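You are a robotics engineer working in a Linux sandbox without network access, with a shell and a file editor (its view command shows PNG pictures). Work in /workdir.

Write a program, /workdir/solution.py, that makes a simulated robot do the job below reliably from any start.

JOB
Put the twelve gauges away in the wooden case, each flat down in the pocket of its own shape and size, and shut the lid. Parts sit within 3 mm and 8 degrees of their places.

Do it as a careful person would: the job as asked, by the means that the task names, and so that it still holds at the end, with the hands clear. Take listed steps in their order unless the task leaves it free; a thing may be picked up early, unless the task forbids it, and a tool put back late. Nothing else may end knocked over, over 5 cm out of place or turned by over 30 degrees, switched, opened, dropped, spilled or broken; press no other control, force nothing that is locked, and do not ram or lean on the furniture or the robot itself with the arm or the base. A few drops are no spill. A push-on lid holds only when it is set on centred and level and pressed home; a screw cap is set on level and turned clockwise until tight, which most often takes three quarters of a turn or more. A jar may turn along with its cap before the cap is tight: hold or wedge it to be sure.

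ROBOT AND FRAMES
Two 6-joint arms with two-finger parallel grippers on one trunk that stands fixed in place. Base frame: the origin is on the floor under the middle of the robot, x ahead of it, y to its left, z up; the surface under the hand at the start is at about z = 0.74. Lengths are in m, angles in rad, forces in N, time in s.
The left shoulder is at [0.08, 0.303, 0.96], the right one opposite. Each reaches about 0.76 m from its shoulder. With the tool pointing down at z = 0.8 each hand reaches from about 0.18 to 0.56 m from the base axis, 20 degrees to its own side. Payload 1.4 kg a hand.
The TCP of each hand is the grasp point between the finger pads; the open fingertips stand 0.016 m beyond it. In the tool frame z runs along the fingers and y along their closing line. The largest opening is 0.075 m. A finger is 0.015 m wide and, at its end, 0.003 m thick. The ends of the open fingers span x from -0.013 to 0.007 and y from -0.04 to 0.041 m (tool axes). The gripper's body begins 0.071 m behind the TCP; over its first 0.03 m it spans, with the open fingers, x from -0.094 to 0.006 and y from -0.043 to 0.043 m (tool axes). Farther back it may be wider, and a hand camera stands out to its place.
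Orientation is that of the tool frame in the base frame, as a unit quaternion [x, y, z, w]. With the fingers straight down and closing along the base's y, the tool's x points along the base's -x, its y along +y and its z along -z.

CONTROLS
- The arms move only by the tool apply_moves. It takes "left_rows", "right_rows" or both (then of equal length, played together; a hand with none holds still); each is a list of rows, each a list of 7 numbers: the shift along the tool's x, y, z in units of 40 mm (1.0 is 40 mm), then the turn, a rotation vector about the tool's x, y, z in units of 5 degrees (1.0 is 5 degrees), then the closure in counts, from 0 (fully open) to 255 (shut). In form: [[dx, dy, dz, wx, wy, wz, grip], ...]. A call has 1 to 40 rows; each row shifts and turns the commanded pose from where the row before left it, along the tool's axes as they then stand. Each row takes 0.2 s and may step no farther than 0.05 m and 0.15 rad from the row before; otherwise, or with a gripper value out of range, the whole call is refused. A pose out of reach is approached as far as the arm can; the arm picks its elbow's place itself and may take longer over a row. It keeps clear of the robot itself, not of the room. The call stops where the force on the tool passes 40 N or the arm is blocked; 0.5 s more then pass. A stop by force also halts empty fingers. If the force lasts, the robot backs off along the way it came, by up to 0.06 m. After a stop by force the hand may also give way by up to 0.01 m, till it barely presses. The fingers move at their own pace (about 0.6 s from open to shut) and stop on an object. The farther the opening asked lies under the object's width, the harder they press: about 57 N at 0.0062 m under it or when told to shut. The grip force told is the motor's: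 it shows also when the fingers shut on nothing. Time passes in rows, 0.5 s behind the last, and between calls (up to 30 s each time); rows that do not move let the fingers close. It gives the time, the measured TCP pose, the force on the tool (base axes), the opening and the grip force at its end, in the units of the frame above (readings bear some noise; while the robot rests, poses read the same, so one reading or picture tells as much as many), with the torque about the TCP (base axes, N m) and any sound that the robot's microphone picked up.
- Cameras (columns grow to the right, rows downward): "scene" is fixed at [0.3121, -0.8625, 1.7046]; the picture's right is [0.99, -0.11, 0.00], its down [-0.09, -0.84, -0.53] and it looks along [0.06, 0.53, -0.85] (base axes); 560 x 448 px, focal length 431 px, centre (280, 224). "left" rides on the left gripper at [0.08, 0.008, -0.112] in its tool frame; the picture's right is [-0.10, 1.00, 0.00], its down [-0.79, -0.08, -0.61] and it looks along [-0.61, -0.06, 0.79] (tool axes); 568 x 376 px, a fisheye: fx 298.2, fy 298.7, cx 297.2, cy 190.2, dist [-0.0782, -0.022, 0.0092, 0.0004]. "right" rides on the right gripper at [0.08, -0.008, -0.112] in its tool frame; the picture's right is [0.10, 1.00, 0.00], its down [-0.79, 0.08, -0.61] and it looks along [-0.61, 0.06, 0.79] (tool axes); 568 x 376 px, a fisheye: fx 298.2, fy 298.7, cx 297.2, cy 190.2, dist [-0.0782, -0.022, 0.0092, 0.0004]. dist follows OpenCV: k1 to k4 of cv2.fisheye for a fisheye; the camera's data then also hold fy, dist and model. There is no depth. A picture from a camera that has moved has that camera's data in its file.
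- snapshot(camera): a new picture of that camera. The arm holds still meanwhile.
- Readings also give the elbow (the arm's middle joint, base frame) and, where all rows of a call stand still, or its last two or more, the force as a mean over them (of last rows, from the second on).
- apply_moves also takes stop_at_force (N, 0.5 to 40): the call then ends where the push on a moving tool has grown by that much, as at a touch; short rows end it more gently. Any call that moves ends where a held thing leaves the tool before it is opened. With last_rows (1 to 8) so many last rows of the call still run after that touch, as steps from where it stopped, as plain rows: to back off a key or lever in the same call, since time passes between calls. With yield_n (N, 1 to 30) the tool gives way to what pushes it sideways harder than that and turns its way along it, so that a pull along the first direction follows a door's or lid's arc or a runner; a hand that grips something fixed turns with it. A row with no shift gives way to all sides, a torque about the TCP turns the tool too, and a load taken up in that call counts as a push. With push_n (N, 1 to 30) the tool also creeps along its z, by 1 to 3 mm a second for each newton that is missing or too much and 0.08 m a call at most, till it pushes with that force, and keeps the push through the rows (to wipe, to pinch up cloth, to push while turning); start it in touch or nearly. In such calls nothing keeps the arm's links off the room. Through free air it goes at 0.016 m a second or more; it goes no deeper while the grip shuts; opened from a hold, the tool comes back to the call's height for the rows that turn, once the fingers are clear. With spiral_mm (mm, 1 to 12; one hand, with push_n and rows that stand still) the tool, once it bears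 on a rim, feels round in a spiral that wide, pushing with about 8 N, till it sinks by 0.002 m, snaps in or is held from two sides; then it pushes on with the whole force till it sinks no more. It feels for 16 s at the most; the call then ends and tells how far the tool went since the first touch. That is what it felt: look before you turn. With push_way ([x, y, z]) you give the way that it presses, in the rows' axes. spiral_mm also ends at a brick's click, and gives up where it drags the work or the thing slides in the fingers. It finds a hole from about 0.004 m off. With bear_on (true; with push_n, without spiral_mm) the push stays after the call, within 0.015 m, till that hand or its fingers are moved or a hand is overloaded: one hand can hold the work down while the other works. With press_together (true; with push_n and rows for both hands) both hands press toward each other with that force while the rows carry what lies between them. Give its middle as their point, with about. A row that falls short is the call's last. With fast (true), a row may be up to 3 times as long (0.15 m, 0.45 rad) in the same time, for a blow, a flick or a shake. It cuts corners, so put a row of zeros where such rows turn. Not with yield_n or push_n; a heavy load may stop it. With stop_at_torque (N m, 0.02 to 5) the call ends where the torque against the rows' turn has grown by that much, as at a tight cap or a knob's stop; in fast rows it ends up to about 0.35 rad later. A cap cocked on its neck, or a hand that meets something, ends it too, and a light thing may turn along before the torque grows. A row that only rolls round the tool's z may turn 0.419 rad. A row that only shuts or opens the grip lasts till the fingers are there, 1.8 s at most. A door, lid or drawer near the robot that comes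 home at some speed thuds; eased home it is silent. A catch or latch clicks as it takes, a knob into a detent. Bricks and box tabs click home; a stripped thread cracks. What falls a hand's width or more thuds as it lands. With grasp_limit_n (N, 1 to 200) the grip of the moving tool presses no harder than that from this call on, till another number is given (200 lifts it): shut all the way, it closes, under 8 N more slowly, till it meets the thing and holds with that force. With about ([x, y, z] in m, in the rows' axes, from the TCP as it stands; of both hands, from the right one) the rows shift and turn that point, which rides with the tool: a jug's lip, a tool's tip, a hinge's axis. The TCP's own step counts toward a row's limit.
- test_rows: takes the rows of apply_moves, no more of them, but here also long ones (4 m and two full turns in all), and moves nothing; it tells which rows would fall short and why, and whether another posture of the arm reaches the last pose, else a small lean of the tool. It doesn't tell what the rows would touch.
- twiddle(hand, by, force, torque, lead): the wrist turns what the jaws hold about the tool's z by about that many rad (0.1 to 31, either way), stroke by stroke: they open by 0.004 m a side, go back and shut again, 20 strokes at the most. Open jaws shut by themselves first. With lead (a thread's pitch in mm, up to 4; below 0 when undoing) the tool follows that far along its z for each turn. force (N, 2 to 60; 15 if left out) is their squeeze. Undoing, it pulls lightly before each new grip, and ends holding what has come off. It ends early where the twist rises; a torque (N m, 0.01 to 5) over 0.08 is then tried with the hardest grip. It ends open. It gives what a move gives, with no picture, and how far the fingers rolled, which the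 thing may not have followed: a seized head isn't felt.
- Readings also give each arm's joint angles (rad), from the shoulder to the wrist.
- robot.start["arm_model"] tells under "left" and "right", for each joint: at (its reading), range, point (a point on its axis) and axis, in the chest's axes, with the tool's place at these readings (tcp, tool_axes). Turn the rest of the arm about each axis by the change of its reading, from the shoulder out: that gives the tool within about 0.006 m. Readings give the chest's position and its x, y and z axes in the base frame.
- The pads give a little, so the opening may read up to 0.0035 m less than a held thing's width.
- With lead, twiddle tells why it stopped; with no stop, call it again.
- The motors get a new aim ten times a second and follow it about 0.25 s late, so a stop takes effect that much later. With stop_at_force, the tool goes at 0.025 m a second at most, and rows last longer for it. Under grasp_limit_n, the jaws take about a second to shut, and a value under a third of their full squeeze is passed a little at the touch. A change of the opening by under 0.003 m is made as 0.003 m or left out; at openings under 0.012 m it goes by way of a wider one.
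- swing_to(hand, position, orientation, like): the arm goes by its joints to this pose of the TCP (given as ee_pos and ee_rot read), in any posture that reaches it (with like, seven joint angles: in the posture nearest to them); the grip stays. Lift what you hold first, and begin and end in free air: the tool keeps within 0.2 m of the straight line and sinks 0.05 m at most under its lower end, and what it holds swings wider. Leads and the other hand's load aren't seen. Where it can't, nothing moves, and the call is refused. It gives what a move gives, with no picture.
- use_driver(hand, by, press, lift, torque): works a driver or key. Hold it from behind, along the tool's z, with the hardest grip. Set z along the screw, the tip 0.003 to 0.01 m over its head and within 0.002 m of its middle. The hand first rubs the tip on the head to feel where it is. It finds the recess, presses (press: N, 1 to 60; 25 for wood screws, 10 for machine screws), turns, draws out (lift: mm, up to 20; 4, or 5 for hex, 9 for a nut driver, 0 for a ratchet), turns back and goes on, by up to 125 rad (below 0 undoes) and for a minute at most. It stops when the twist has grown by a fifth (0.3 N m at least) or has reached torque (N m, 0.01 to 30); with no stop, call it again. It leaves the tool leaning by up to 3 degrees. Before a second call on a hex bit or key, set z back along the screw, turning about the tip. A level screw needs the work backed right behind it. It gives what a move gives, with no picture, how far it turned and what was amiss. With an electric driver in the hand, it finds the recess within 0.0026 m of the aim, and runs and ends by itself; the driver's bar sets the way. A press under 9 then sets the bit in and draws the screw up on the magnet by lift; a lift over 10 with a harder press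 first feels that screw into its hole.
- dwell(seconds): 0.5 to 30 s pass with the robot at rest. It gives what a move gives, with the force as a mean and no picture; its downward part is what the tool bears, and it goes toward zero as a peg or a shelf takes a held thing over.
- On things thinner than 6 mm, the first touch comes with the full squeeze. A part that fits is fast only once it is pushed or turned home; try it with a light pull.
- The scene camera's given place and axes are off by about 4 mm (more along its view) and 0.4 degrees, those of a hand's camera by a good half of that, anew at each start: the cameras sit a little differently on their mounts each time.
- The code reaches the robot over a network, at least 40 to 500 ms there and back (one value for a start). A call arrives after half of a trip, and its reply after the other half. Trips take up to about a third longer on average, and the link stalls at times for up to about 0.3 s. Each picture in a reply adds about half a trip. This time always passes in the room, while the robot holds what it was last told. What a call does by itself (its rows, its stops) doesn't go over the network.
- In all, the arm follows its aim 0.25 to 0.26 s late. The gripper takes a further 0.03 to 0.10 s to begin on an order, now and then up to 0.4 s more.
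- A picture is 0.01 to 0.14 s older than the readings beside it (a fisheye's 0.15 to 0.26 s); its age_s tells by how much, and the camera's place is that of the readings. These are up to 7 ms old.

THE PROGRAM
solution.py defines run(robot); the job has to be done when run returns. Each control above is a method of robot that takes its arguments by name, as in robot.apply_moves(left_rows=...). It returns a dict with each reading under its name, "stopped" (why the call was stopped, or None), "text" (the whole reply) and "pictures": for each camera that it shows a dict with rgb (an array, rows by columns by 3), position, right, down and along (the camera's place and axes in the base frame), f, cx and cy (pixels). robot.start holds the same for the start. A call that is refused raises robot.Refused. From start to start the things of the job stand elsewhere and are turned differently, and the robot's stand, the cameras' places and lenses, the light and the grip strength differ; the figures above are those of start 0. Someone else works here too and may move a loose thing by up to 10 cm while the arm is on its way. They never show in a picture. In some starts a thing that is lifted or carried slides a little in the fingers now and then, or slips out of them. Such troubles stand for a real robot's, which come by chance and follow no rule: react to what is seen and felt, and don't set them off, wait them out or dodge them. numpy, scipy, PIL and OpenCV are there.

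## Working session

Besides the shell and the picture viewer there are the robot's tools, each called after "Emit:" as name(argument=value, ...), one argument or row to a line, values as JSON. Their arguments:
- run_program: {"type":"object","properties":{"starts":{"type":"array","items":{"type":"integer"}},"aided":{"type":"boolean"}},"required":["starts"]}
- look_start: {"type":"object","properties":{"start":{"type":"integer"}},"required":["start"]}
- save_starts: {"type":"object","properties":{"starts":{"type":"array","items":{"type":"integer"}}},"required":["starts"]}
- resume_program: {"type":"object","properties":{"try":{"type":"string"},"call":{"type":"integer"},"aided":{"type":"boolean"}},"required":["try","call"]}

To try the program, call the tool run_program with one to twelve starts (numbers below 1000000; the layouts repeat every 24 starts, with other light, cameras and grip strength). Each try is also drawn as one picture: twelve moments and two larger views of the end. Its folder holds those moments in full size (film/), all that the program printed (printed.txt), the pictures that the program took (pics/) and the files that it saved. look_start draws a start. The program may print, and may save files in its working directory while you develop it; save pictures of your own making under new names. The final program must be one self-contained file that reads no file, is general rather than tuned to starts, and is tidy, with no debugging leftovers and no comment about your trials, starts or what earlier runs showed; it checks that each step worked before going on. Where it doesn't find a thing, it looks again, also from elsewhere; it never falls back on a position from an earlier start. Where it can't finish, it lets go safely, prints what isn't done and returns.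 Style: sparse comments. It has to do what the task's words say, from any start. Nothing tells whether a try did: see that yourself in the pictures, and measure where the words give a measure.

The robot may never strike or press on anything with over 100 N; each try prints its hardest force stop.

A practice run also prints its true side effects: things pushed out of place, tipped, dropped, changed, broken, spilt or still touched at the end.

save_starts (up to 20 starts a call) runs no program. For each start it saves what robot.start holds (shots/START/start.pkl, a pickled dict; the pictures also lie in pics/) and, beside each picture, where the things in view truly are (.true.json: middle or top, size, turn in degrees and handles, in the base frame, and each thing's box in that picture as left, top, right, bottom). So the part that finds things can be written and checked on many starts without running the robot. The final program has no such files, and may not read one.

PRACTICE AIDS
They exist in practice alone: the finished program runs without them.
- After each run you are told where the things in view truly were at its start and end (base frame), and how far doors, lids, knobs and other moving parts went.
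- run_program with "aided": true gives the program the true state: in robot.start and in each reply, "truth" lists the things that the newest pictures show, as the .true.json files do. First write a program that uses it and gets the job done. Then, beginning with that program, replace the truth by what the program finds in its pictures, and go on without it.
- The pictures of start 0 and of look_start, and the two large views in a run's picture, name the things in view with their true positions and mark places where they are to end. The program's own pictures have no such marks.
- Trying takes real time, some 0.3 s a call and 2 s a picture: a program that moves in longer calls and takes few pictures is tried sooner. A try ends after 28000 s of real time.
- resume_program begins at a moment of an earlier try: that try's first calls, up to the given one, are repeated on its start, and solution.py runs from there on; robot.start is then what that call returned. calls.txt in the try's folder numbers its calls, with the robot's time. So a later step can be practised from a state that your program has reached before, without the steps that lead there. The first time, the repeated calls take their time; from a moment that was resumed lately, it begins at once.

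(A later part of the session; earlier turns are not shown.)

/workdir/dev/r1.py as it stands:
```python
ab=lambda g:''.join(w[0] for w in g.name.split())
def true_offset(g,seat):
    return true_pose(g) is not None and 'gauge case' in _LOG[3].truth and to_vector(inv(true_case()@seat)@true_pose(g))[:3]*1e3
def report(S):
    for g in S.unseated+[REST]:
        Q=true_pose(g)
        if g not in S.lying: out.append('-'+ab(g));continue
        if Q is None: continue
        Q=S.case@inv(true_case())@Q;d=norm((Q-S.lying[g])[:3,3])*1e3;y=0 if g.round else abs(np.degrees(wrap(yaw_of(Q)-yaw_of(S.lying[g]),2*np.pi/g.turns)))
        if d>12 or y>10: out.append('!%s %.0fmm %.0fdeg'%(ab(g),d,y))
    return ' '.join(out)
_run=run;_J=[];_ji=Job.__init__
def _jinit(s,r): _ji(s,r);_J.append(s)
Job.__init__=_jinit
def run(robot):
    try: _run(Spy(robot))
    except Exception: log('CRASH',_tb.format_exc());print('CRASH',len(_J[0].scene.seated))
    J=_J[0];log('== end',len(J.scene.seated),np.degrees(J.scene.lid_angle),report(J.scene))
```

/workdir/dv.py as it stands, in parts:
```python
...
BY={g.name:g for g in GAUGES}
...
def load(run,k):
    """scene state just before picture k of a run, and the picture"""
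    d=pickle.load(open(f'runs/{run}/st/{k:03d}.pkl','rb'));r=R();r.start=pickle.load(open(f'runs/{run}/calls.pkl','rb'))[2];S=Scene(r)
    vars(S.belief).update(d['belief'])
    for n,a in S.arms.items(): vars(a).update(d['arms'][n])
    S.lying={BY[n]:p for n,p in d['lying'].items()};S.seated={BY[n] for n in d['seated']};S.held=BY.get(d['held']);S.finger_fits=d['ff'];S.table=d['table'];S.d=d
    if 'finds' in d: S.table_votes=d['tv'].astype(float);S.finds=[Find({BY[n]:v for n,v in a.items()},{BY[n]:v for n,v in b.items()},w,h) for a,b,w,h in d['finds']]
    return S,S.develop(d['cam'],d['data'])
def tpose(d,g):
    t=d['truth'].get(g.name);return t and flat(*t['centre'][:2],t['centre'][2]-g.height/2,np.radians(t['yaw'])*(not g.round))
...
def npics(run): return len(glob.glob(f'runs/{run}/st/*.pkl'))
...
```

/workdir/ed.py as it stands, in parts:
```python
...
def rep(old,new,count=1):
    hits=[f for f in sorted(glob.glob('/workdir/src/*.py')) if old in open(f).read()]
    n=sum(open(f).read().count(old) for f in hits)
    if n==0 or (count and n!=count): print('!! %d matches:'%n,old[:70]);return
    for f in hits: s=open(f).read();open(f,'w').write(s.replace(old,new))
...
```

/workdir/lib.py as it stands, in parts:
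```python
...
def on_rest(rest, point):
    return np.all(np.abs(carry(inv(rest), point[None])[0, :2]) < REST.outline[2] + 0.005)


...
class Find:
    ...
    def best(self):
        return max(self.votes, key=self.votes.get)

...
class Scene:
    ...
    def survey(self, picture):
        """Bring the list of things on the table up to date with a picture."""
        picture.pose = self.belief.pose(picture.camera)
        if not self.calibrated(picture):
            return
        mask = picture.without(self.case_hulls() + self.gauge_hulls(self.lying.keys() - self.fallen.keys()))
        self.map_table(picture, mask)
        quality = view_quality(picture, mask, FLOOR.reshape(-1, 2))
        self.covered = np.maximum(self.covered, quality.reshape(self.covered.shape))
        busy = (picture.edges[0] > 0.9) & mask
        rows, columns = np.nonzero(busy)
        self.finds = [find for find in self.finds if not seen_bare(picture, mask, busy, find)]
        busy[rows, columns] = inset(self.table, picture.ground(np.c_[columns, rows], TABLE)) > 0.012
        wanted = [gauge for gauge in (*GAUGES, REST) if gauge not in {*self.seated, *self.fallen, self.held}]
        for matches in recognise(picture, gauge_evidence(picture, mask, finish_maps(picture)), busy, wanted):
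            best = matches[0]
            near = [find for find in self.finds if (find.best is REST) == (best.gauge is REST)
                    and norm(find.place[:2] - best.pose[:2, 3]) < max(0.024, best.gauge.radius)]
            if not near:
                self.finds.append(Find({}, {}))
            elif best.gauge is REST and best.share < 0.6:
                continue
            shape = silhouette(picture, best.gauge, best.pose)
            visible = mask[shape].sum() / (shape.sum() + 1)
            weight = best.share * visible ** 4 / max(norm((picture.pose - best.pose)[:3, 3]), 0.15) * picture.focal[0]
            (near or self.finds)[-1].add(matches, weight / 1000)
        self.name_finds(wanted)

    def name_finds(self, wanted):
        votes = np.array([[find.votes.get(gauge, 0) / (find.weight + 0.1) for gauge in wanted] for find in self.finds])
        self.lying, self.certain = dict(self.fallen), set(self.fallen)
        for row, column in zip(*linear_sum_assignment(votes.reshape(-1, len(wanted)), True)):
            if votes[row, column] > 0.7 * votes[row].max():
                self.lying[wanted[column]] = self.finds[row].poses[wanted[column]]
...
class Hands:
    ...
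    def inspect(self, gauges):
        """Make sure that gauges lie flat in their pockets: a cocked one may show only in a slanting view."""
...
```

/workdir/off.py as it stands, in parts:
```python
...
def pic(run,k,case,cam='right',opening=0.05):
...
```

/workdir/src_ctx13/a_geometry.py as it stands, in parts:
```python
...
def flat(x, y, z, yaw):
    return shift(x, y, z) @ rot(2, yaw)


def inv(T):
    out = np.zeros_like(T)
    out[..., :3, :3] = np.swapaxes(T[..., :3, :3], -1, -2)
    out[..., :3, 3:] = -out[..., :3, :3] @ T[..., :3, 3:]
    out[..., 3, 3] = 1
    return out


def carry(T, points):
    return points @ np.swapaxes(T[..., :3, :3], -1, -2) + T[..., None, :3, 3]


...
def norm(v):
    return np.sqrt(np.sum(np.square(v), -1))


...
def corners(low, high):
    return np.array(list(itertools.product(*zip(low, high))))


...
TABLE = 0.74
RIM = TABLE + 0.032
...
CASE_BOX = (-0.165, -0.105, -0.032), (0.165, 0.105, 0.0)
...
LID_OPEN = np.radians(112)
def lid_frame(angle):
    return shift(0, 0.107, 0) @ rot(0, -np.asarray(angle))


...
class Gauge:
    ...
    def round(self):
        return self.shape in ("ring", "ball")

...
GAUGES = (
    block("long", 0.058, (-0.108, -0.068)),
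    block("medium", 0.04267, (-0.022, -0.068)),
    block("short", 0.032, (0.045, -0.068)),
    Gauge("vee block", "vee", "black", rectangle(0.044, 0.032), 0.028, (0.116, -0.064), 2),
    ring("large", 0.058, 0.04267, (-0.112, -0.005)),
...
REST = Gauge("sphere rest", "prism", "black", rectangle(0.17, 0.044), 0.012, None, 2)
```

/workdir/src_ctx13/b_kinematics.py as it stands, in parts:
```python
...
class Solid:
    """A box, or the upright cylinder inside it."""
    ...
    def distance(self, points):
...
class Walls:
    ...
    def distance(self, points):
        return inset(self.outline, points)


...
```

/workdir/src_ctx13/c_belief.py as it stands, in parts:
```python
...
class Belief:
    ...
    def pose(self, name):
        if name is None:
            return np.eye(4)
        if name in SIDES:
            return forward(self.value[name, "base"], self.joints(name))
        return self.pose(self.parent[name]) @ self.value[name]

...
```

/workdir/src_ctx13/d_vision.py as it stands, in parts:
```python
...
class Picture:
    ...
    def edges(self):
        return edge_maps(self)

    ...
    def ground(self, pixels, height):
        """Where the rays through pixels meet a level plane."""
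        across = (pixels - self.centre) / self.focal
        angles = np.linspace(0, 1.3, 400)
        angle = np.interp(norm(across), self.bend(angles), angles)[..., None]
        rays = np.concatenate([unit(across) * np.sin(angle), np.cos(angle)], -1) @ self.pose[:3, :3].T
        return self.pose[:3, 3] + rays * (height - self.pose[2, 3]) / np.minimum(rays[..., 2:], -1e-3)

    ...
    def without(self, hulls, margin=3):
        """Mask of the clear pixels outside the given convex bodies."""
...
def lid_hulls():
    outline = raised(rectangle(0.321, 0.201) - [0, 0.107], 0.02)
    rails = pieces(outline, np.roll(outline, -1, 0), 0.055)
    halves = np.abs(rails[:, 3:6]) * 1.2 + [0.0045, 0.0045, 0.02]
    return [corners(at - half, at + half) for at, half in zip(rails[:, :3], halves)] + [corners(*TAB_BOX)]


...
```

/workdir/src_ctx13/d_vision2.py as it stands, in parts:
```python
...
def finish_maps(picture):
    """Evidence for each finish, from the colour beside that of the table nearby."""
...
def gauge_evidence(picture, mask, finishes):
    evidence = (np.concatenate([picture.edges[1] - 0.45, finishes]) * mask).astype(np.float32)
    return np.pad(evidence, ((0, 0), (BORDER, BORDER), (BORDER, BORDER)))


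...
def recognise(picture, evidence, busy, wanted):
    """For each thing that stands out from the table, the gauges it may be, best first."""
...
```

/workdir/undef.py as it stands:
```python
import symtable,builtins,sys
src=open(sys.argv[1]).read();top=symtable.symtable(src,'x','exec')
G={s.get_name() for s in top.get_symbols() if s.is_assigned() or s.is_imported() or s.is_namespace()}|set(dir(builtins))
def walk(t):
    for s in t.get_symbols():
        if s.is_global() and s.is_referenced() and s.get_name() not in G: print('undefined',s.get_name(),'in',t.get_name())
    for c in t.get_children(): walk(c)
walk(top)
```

View /workdir/v/m.png

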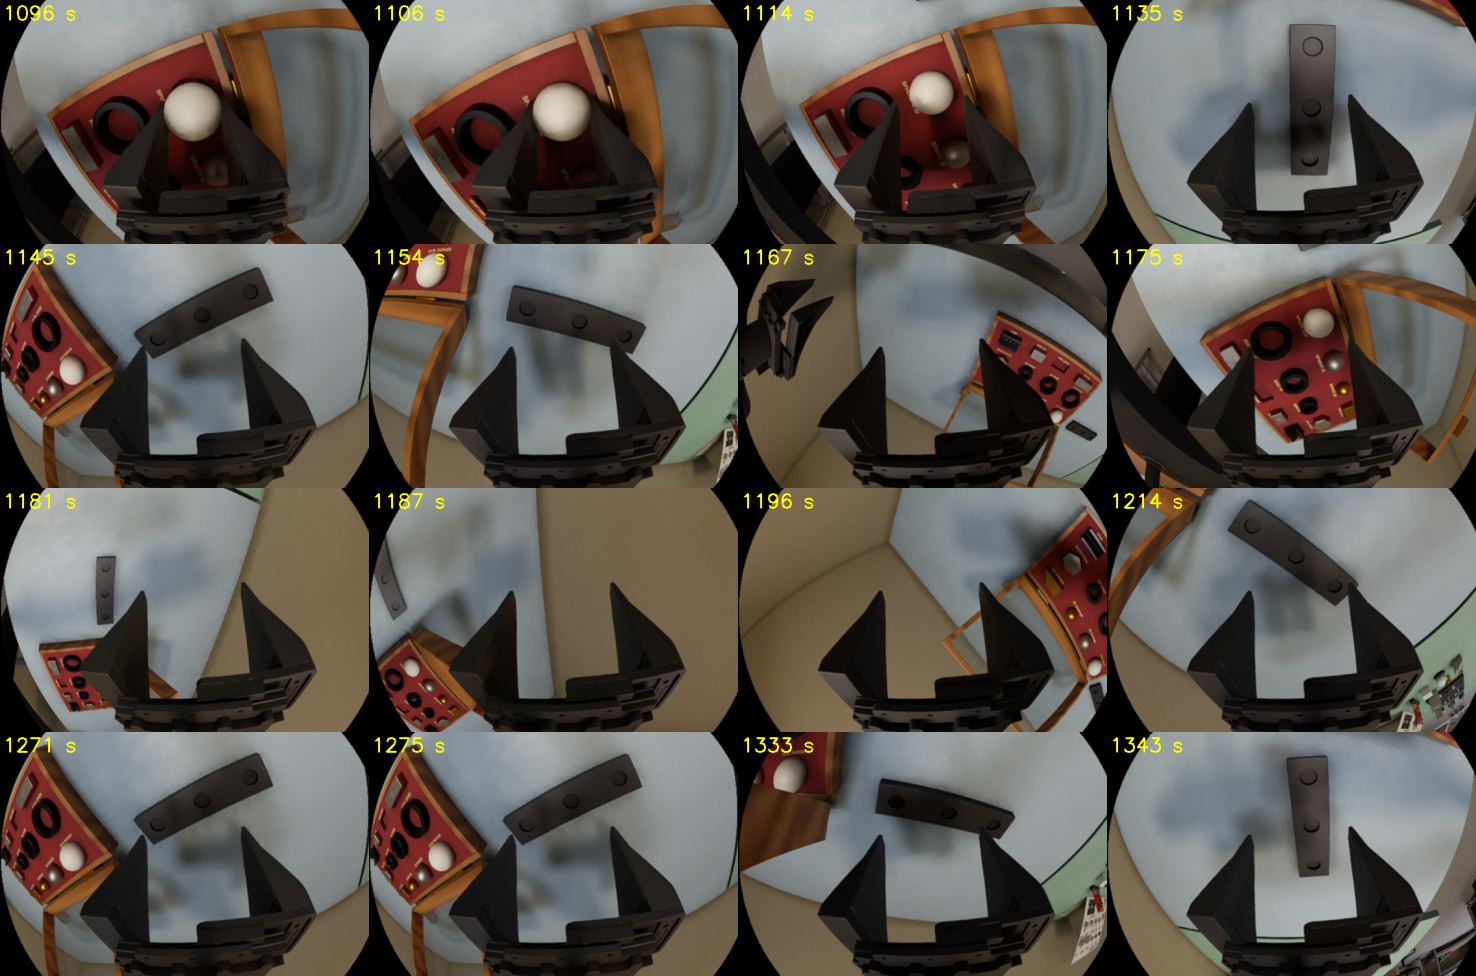

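View /workdir/v/m2.png

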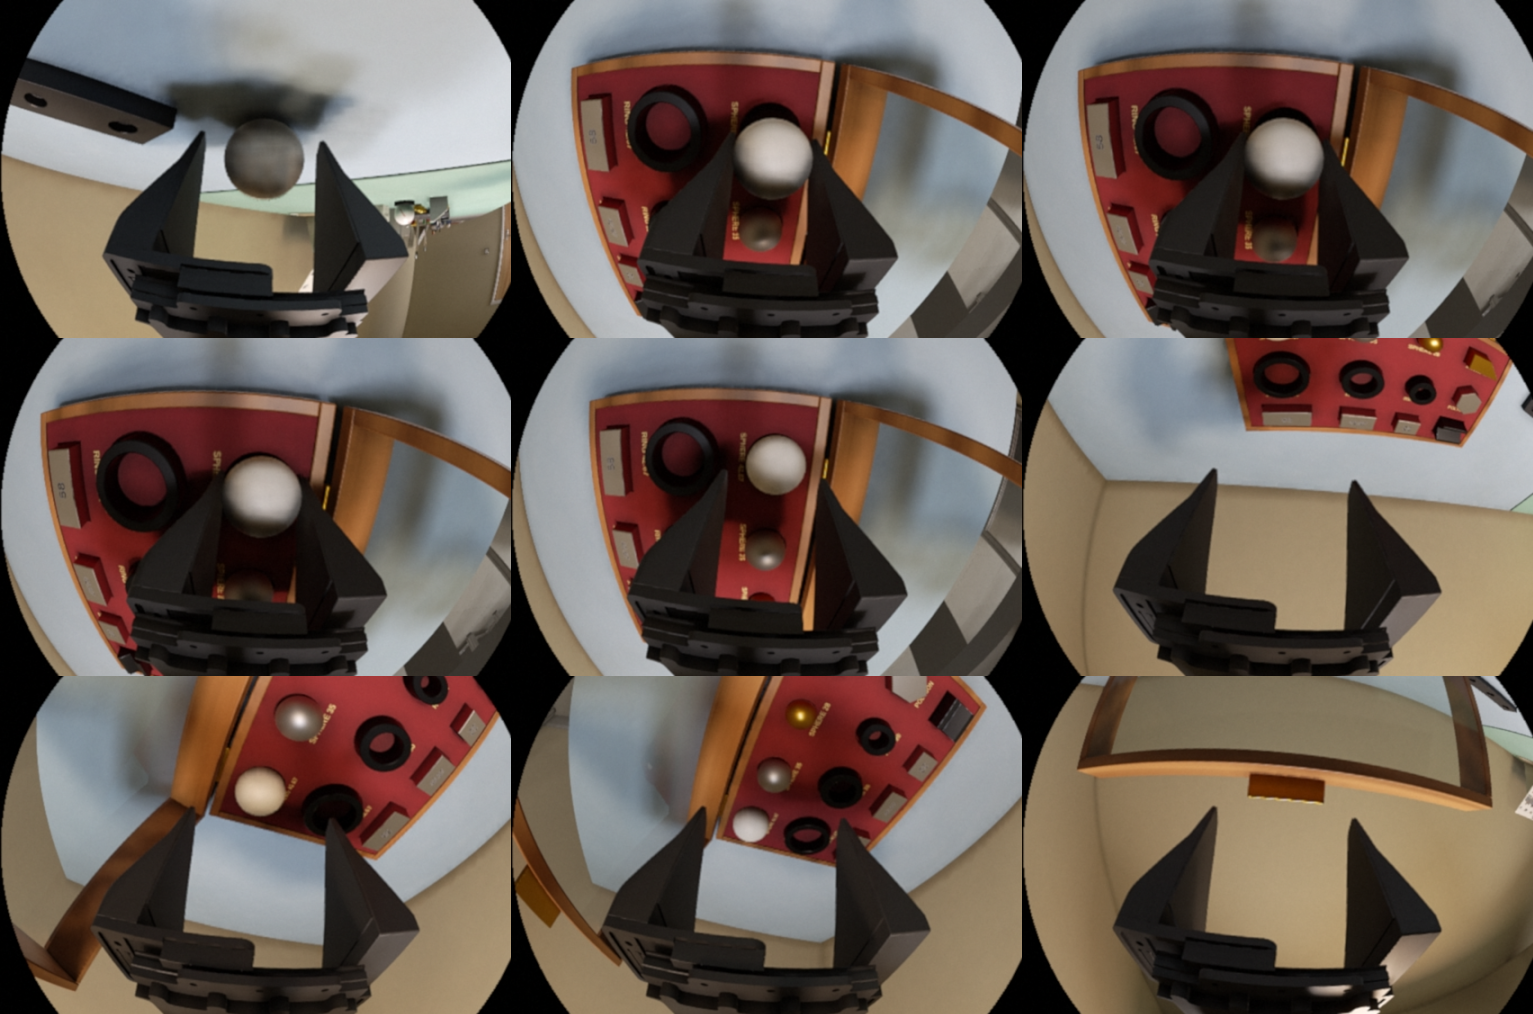

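```bash
cd /workdir && sed -n '/^def likely_yaws/,$p' src/d_vision2.py; cat > o7.py <<'E'
from dv import *
import collections
for run in sorted(glob.glob('runs/02[3-9]_*/st')+glob.glob('runs/031_*/st')):
    c=collections.Counter()
    for f in sorted(glob.glob(run+'/*.pkl'))[3::4]:
        d=pickle.load(open(f,'rb'));R=d['lying'].get('sphere rest')
        if R is None or 'gauge case' not in d['truth']: continue
        t=d['truth']['gauge case'];W=d['belief']['value']['case']@inv(flat(*t['centre'][:2],RIM,np.radians(t['yaw'])))
        w=max([f[2] for f in d['finds'] if 'sphere rest' in f[1] and np.allclose(f[1]['sphere rest'],R)],default=0)
        for n,P in d['lying'].items():
            g=BY[n]
            if g is REST or g.shape=='ball' or Solid(R,REST.box).distance(P[:3,3]+[0,0,.006])>0: continue
            Q=tpose(d,g);c[n,'certain rest' if w>.35 else 'weak rest','REAL' if Q is not None and norm((W@Q-P)[:2,3])<.03 else 'false']+=1
    if c: print(run[5:-3],dict(c))
E
timeout 500 python3 o7.py
```

```text
def likely_yaws(gauge, directions):
    yaws = [0.0] if gauge.round else []
    for yaw in [] if gauge.round else np.add.outer(directions, np.arange(4) * np.pi / 2).ravel():
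        if np.all(np.abs(wrap(yaw - np.array(yaws), 2 * np.pi / gauge.turns)) > 0.06):
            yaws.append(yaw)
    return yaws


def on_rest(rest, point):
    return np.all(np.abs(carry(inv(rest), point[None])[0, :2]) < REST.outline[2] + 0.005)


def recognise(picture, evidence, busy, wanted):
    """For each thing that stands out from the table, the gauges it may be, best first."""
    count, labels = cv2.connectedComponents(cv2.dilate(busy, disc(3)))
    rows, columns = np.nonzero(busy)
    matches = []
    for label in range(1, count):
        pixels = np.c_[columns, rows][labels[rows, columns] == label]
        centre, size, _ = cv2.minAreaRect(pixels)
        spot = picture.ground(np.array(centre), TABLE + 0.014) - [0, 0, 0.014]
        sight = picture.pose[:3, 3] - spot
        scale = picture.focal[0] / norm(sight)
        if min(size) < 0.008 * scale or not 0.018 < max(size) / scale < 0.33 or sight[2] < 0.35 * norm(sight):
            continue
        reach = int(min(max(0.02 * scale, max(size) / 2 - 0.012 * scale, 7), 130))
        directions = edge_directions(picture, pixels)
        matches += [match_upright(picture, evidence, gauge, shift(*spot), likely_yaws(gauge, directions), reach)
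                    for gauge in wanted if gauge is not REST or max(size) > 0.06 * scale]
    things, shapes = [], []
    for match in sorted(matches, key=by_score, reverse=True):
        if match.share < 0.1:
            continue
        shape = silhouette(picture, match.gauge, match.pose)
        rivals = [thing for thing, other in zip(things, shapes) if np.sum(shape & other) > 0.3 * np.sum(shape)]
        if match.gauge.shape == "ball" and match.share > 0.4 and any(thing[0].gauge is REST for thing in rivals):
            middle = match.gauge.middle(match.pose)[None]
            spot = picture.ground(picture.pixels(middle)[0], middle[0, 2] + 0.01) - [0, 0, match.gauge.radius]
            if any(on_rest(thing[0].pose, spot) for thing in rivals if thing[0].gauge is REST):
                match = match_upright(picture, evidence, match.gauge, shift(*spot), [0], 3)
            rivals = [thing for thing in rivals if thing[0].gauge is not REST]
        if rivals and norm((rivals[0][0].pose - match.pose)[:2, 3]) < 0.02:
            rivals[0].append(match)
        elif not rivals and match.share > 0.25:
            things.append([match])
            shapes.append(shape)
    return things
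023_start191 {('medium gauge block', 'weak rest', 'false'): 16}
024_start155 {('medium gauge block', 'certain rest', 'false'): 1}
031_start312 {('vee block', 'certain rest', 'false'): 3}
```

```bash
cd /workdir && cat > o8.py <<'E'
from off import *
case=flat(.427,.014,RIM,np.radians(-88))
for k in (132,197,241,498,502,513,551,576):
    p=pic('032_start325',k,case,'left',.075)
    if p.fit.share<.55: print(k,'no case fit');continue
    mask=p.without([carry(case,corners(*CASE_BOX))]+list(carry(case@lid_frame(LID_OPEN),np.array(lid_hulls()))));busy=(p.edges[0]>.9)&mask
    r,c=np.nonzero(busy);busy[r,c]=norm(p.ground(np.c_[c,r],TABLE)[:,:2]-[.53,.316])<.13
    print(k,[(m[0].gauge.name,round(m[0].share,2),(m[0].pose[:2,3]*1e3).round().tolist()) for m in recognise(p,gauge_evidence(p,mask,finish_maps(p)),busy,[*GAUGES,REST])])
E
python3 o8.py; sed -n '/^def finish_maps/,/^def attitudes/p' src/d_vision2.py
```

```text
132 [('sphere rest', np.float64(0.46), [527.0, 319.0]), ('large master sphere', np.float64(0.74), [456.0, 262.0]), ('medium ring gauge', np.float64(0.38), [639.0, 279.0]), ('hexagon gauge', np.float64(0.58), [464.0, 335.0])]
197 [('medium ring gauge', np.float64(0.47), [639.0, 278.0]), ('large master sphere', np.float64(0.56), [457.0, 261.0]), ('vee block', np.float64(0.27), [533.0, 255.0])]
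241 [('sphere rest', np.float64(0.6), [527.0, 316.0]), ('large master sphere', np.float64(0.44), [456.0, 261.0])]
498 [('sphere rest', np.float64(0.62), [525.0, 317.0])]
502 [('sphere rest', np.float64(0.36), [525.0, 298.0])]
513 [('sphere rest', np.float64(0.65), [526.0, 316.0])]
551 [('sphere rest', np.float64(0.63), [525.0, 317.0])]
576 no case fit
def finish_maps(picture):
    """Evidence for each finish, from the colour beside that of the table nearby."""
    smooth = cv2.blur(picture.rgb, (3, 3))
    bare = is_table(smooth) & (cv2.dilate((picture.edges[0] > 0.9).astype(np.uint8), disc(5)) == 0)
    bare = bare.astype(np.float32)[..., None]
    nearby = (cv2.blur(smooth * bare, (61, 61)) + 0.01 * TABLE_COLOUR) / (cv2.blur(bare, (61, 61))[..., None] + 0.01)
    colour = smooth / nearby
    light, warm = colour.mean(2), (colour[..., 0] - colour[..., 2]) / (colour[..., 0] + 0.1)
    distinct = np.maximum(np.maximum(np.abs(light - 0.97) / 0.15, np.abs(warm) / 0.06) - 1, -0.5)
    return np.clip([np.minimum((0.52 - light) / 0.15, (0.4 - warm) / 0.1),
                    np.maximum((warm - 0.31) / 0.12, np.minimum((light - 1.3) / 0.1, 0)),
                    np.min([(light - 0.72) / 0.15, (warm - 0.05) / 0.05, (0.38 - warm) / 0.1], 0),
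                    np.min([(light - 0.3) / 0.1, (0.36 - warm) / 0.08, distinct], 0)], -1, 1)


def felt_map(picture):
    """Evidence for bare felt; what is duller may be its reflection in a gauge."""
    smooth = cv2.blur(picture.rgb, (3, 3))
    felt = is_felt(smooth)
    return felt * (0.3 + (smooth[..., 0] > 0.8 * np.median(np.r_[smooth[felt, 0], 0])))


def gauge_evidence(picture, mask, finishes):
    evidence = (np.concatenate([picture.edges[1] - 0.45, finishes]) * mask).astype(np.float32)
    return np.pad(evidence, ((0, 0), (BORDER, BORDER), (BORDER, BORDER)))


def silhouette(picture, gauge, pose):
    outline = cv2.convexHull(picture.pixels(carry(pose, gauge_hull(gauge))).round().astype(np.int32))
    return cv2.fillConvexPoly(np.zeros_like(picture.clear), outline, 1) > 0


@dataclass
class Match:
    gauge: Gauge
    pose: np.ndarray
    score: float
    share: float


def match_gauge(picture, evidence, gauge, pose, reach):
    """The best place for a gauge, as it is turned, within `reach` pixels of a pose."""
    stride = 1 + (reach > 6) + (reach > 40)
    windows = np.lib.stride_tricks.sliding_window_view(evidence, (2 * reach + 1,) * 2, (1, 2))[..., ::stride, ::stride]
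    middle, T = gauge.middle(pose), inv(picture.pose) @ pose
    centre, edges = picture.pixels(middle[None])[0], gauge_edges(gauge, inv(T)[:3, 3])
    tails, heads = picture.project(carry(T, edges[:, :3] + np.multiply.outer([-1, 1], edges[:, 3:6])))
    bearings = np.round(np.arctan2(*(heads - tails).T * [[1], [-1]]) * BEARINGS / np.pi).astype(int) % BEARINGS
    lengths = edges[:, 9] * norm(heads - tails) * norm(T[:3, 3]) / picture.focal[0]
    rim, pixels = np.flatnonzero(edges[:, 9] == 1), (heads + tails) / 2
    inward = 0.82 if gauge.bore else np.resize([0.8, 0.45], len(rim))[:, None]
    pixels = np.vstack([pixels, centre + inward * (pixels[rim] - centre)])
    layers = np.r_[bearings, np.full(len(rim), BEARINGS + FINISHES.index(gauge.finish))]
    u, v = np.clip(np.round(pixels).astype(int) + BORDER - reach, 0, np.array(windows.shape[2:0:-1]) - 1).T
    scores = np.einsum("n,nij->ji", np.r_[lengths, 0.3 * lengths[rim]].astype(np.float32), windows[layers, v, u])
    peak = np.array(np.unravel_index(scores.argmax(), scores.shape))
    found = picture.ground(centre + stride * peak - reach, middle[2])
    return Match(gauge, shift(*(found - middle)[:2], 0) @ pose, scores.max(), scores.max() / (lengths.sum() + 1e-9))


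def match_upright(picture, evidence, gauge, pose, turns, reach):
    best = max((match_gauge(picture, evidence, gauge, pose @ rot(2, turn), reach) for turn in turns), key=by_score)
    if reach > 6 and best.score > 0:
        return match_upright(picture, evidence, gauge, best.pose, [0] if gauge.round else [-0.06, 0, 0.06], 3)
    return best


def attitudes(gauge, leaning):
```

```bash
cd /workdir && python3 - <<'E'
from ed import *
rep('''        self.name_finds(wanted)

    def name_finds(self, wanted):
''','''        self.name_finds(wanted)

    def name_finds(self, wanted):
        if REST in self.certain:
            self.finds = [find for find in self.finds if find.best is REST or find.best.shape == "ball"
                          or not on_rest(self.lying[REST], find.place)]
''')
E
python3 build.py dev/hook.py dev/r1.py >/dev/null; python3 - <<'E'
from dv import *
import lib;lib.log=lambda*a:0
import inspect;assert 'REST in self.certain' in inspect.getsource(Scene.name_finds)
for run in ('031_start312','024_start155','031_start308','031_start317'):
    n=0;gone=[]
    for k in range(4,npics(run),5):
        S,p=load(run,k);want=[g for g in (*GAUGES,REST) if g not in S.seated and g is not S.held]
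        S.name_finds(want);a=dict(S.lying);S.name_finds(want);n+=1
        gone+=[(k,g.name) for g in a if g not in S.lying or S.lying[g] is not a[g]]
    print(run,n,'states; dropped:',gone)
E
python3 final.py; python3 undef.py solution.py; cp solution.py solution_033.py; diff solution_032.py solution.py
```

```text
031_start312 36 states; dropped: [(94, 'vee block')]
024_start155 28 states; dropped: [(79, 'large master sphere'), (79, 'medium master sphere'), (79, 'medium gauge block')]
031_start308 34 states; dropped: []
031_start317 31 states; dropped: []
unused {'run', 'TO_FELT'}
2728 lines; long: []
1391a1392,1394
>         if REST in self.certain:
>             self.finds = [find for find in self.finds if find.best is REST or find.best.shape == "ball"
>                           or not on_rest(self.lying[REST], find.place)]
```

```bash
cd /workdir && python3 - <<'E'
from dv import *
import lib;lib.log=lambda*a:0
S,p=load('024_start155',79);want=[g for g in (*GAUGES,REST) if g not in S.seated and g is not S.held]
t=S.d['truth']['gauge case'];W=S.case@inv(flat(*t['centre'][:2],RIM,np.radians(t['yaw'])))
for f in S.finds: print(f.best.name,f.place*1e3,round(f.weight,2),[(g.name,round(v/f.votes[f.best],2)) for g,v in f.votes.items() if v>.7*f.votes[f.best]])
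for i in range(2):
    S.name_finds(want);print({g.name:round(norm((W@tpose(S.d,g)-P)[:2,3])*1e3) for g,P in S.lying.items() if tpose(S.d,g) is not None})
print({g.name:(W@tpose(S.d,g))[:3,3]*1e3 for g in want if tpose(S.d,g) is not None and (g.shape=='ball' or g is REST or 'medium g' in g.name)})
E
```

```text
sphere rest [531.4 216.1 740. ] 0.62 [('sphere rest', np.float64(1.0))]
vee block [ 406.8 -443.3  740. ] 2.46 [('vee block', np.float64(1.0))]
large master sphere [293.9 127.4 740. ] 1.36 [('hexagon gauge', np.float64(0.86)), ('large master sphere', np.float64(1.0)), ('medium master sphere', np.float64(0.82))]
short gauge block [408.2 119.5 740. ] 3.85 [('short gauge block', np.float64(1.0))]
small master sphere [476.3 339.4 740. ] 5.33 [('small master sphere', np.float64(1.0))]
medium master sphere [616.5  34.  740. ] 1.89 [('medium master sphere', np.float64(1.0))]
large master sphere [293.9 126.8 740. ] 1.65 [('large master sphere', np.float64(1.0))]
medium gauge block [533.8 144.5 740. ] 0.3 [('short gauge block', np.float64(0.86)), ('medium gauge block', np.float64(1.0))]
long gauge block [539.1 178.4 740. ] 0.13 [('long gauge block', np.float64(1.0))]
{'sphere rest': 1, 'vee block': 3, 'large master sphere': 2, 'short gauge block': 1, 'small master sphere': 2, 'medium master sphere': 1, 'medium gauge block': 499}
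{'sphere rest': 1, 'vee block': 3, 'medium master sphere': 336, 'short gauge block': 1, 'small master sphere': 2, 'large master sphere': 2}
{'medium gauge block': array([ 476.6, -351.3,  740. ]), 'large master sphere': array([295.1, 128.3, 739.7]), 'medium master sphere': array([616.8,  33.2, 739.5]), 'small master sphere': array([477.8, 337.7, 740. ]), 'sphere rest': array([531.4, 215.5, 740. ])}
```

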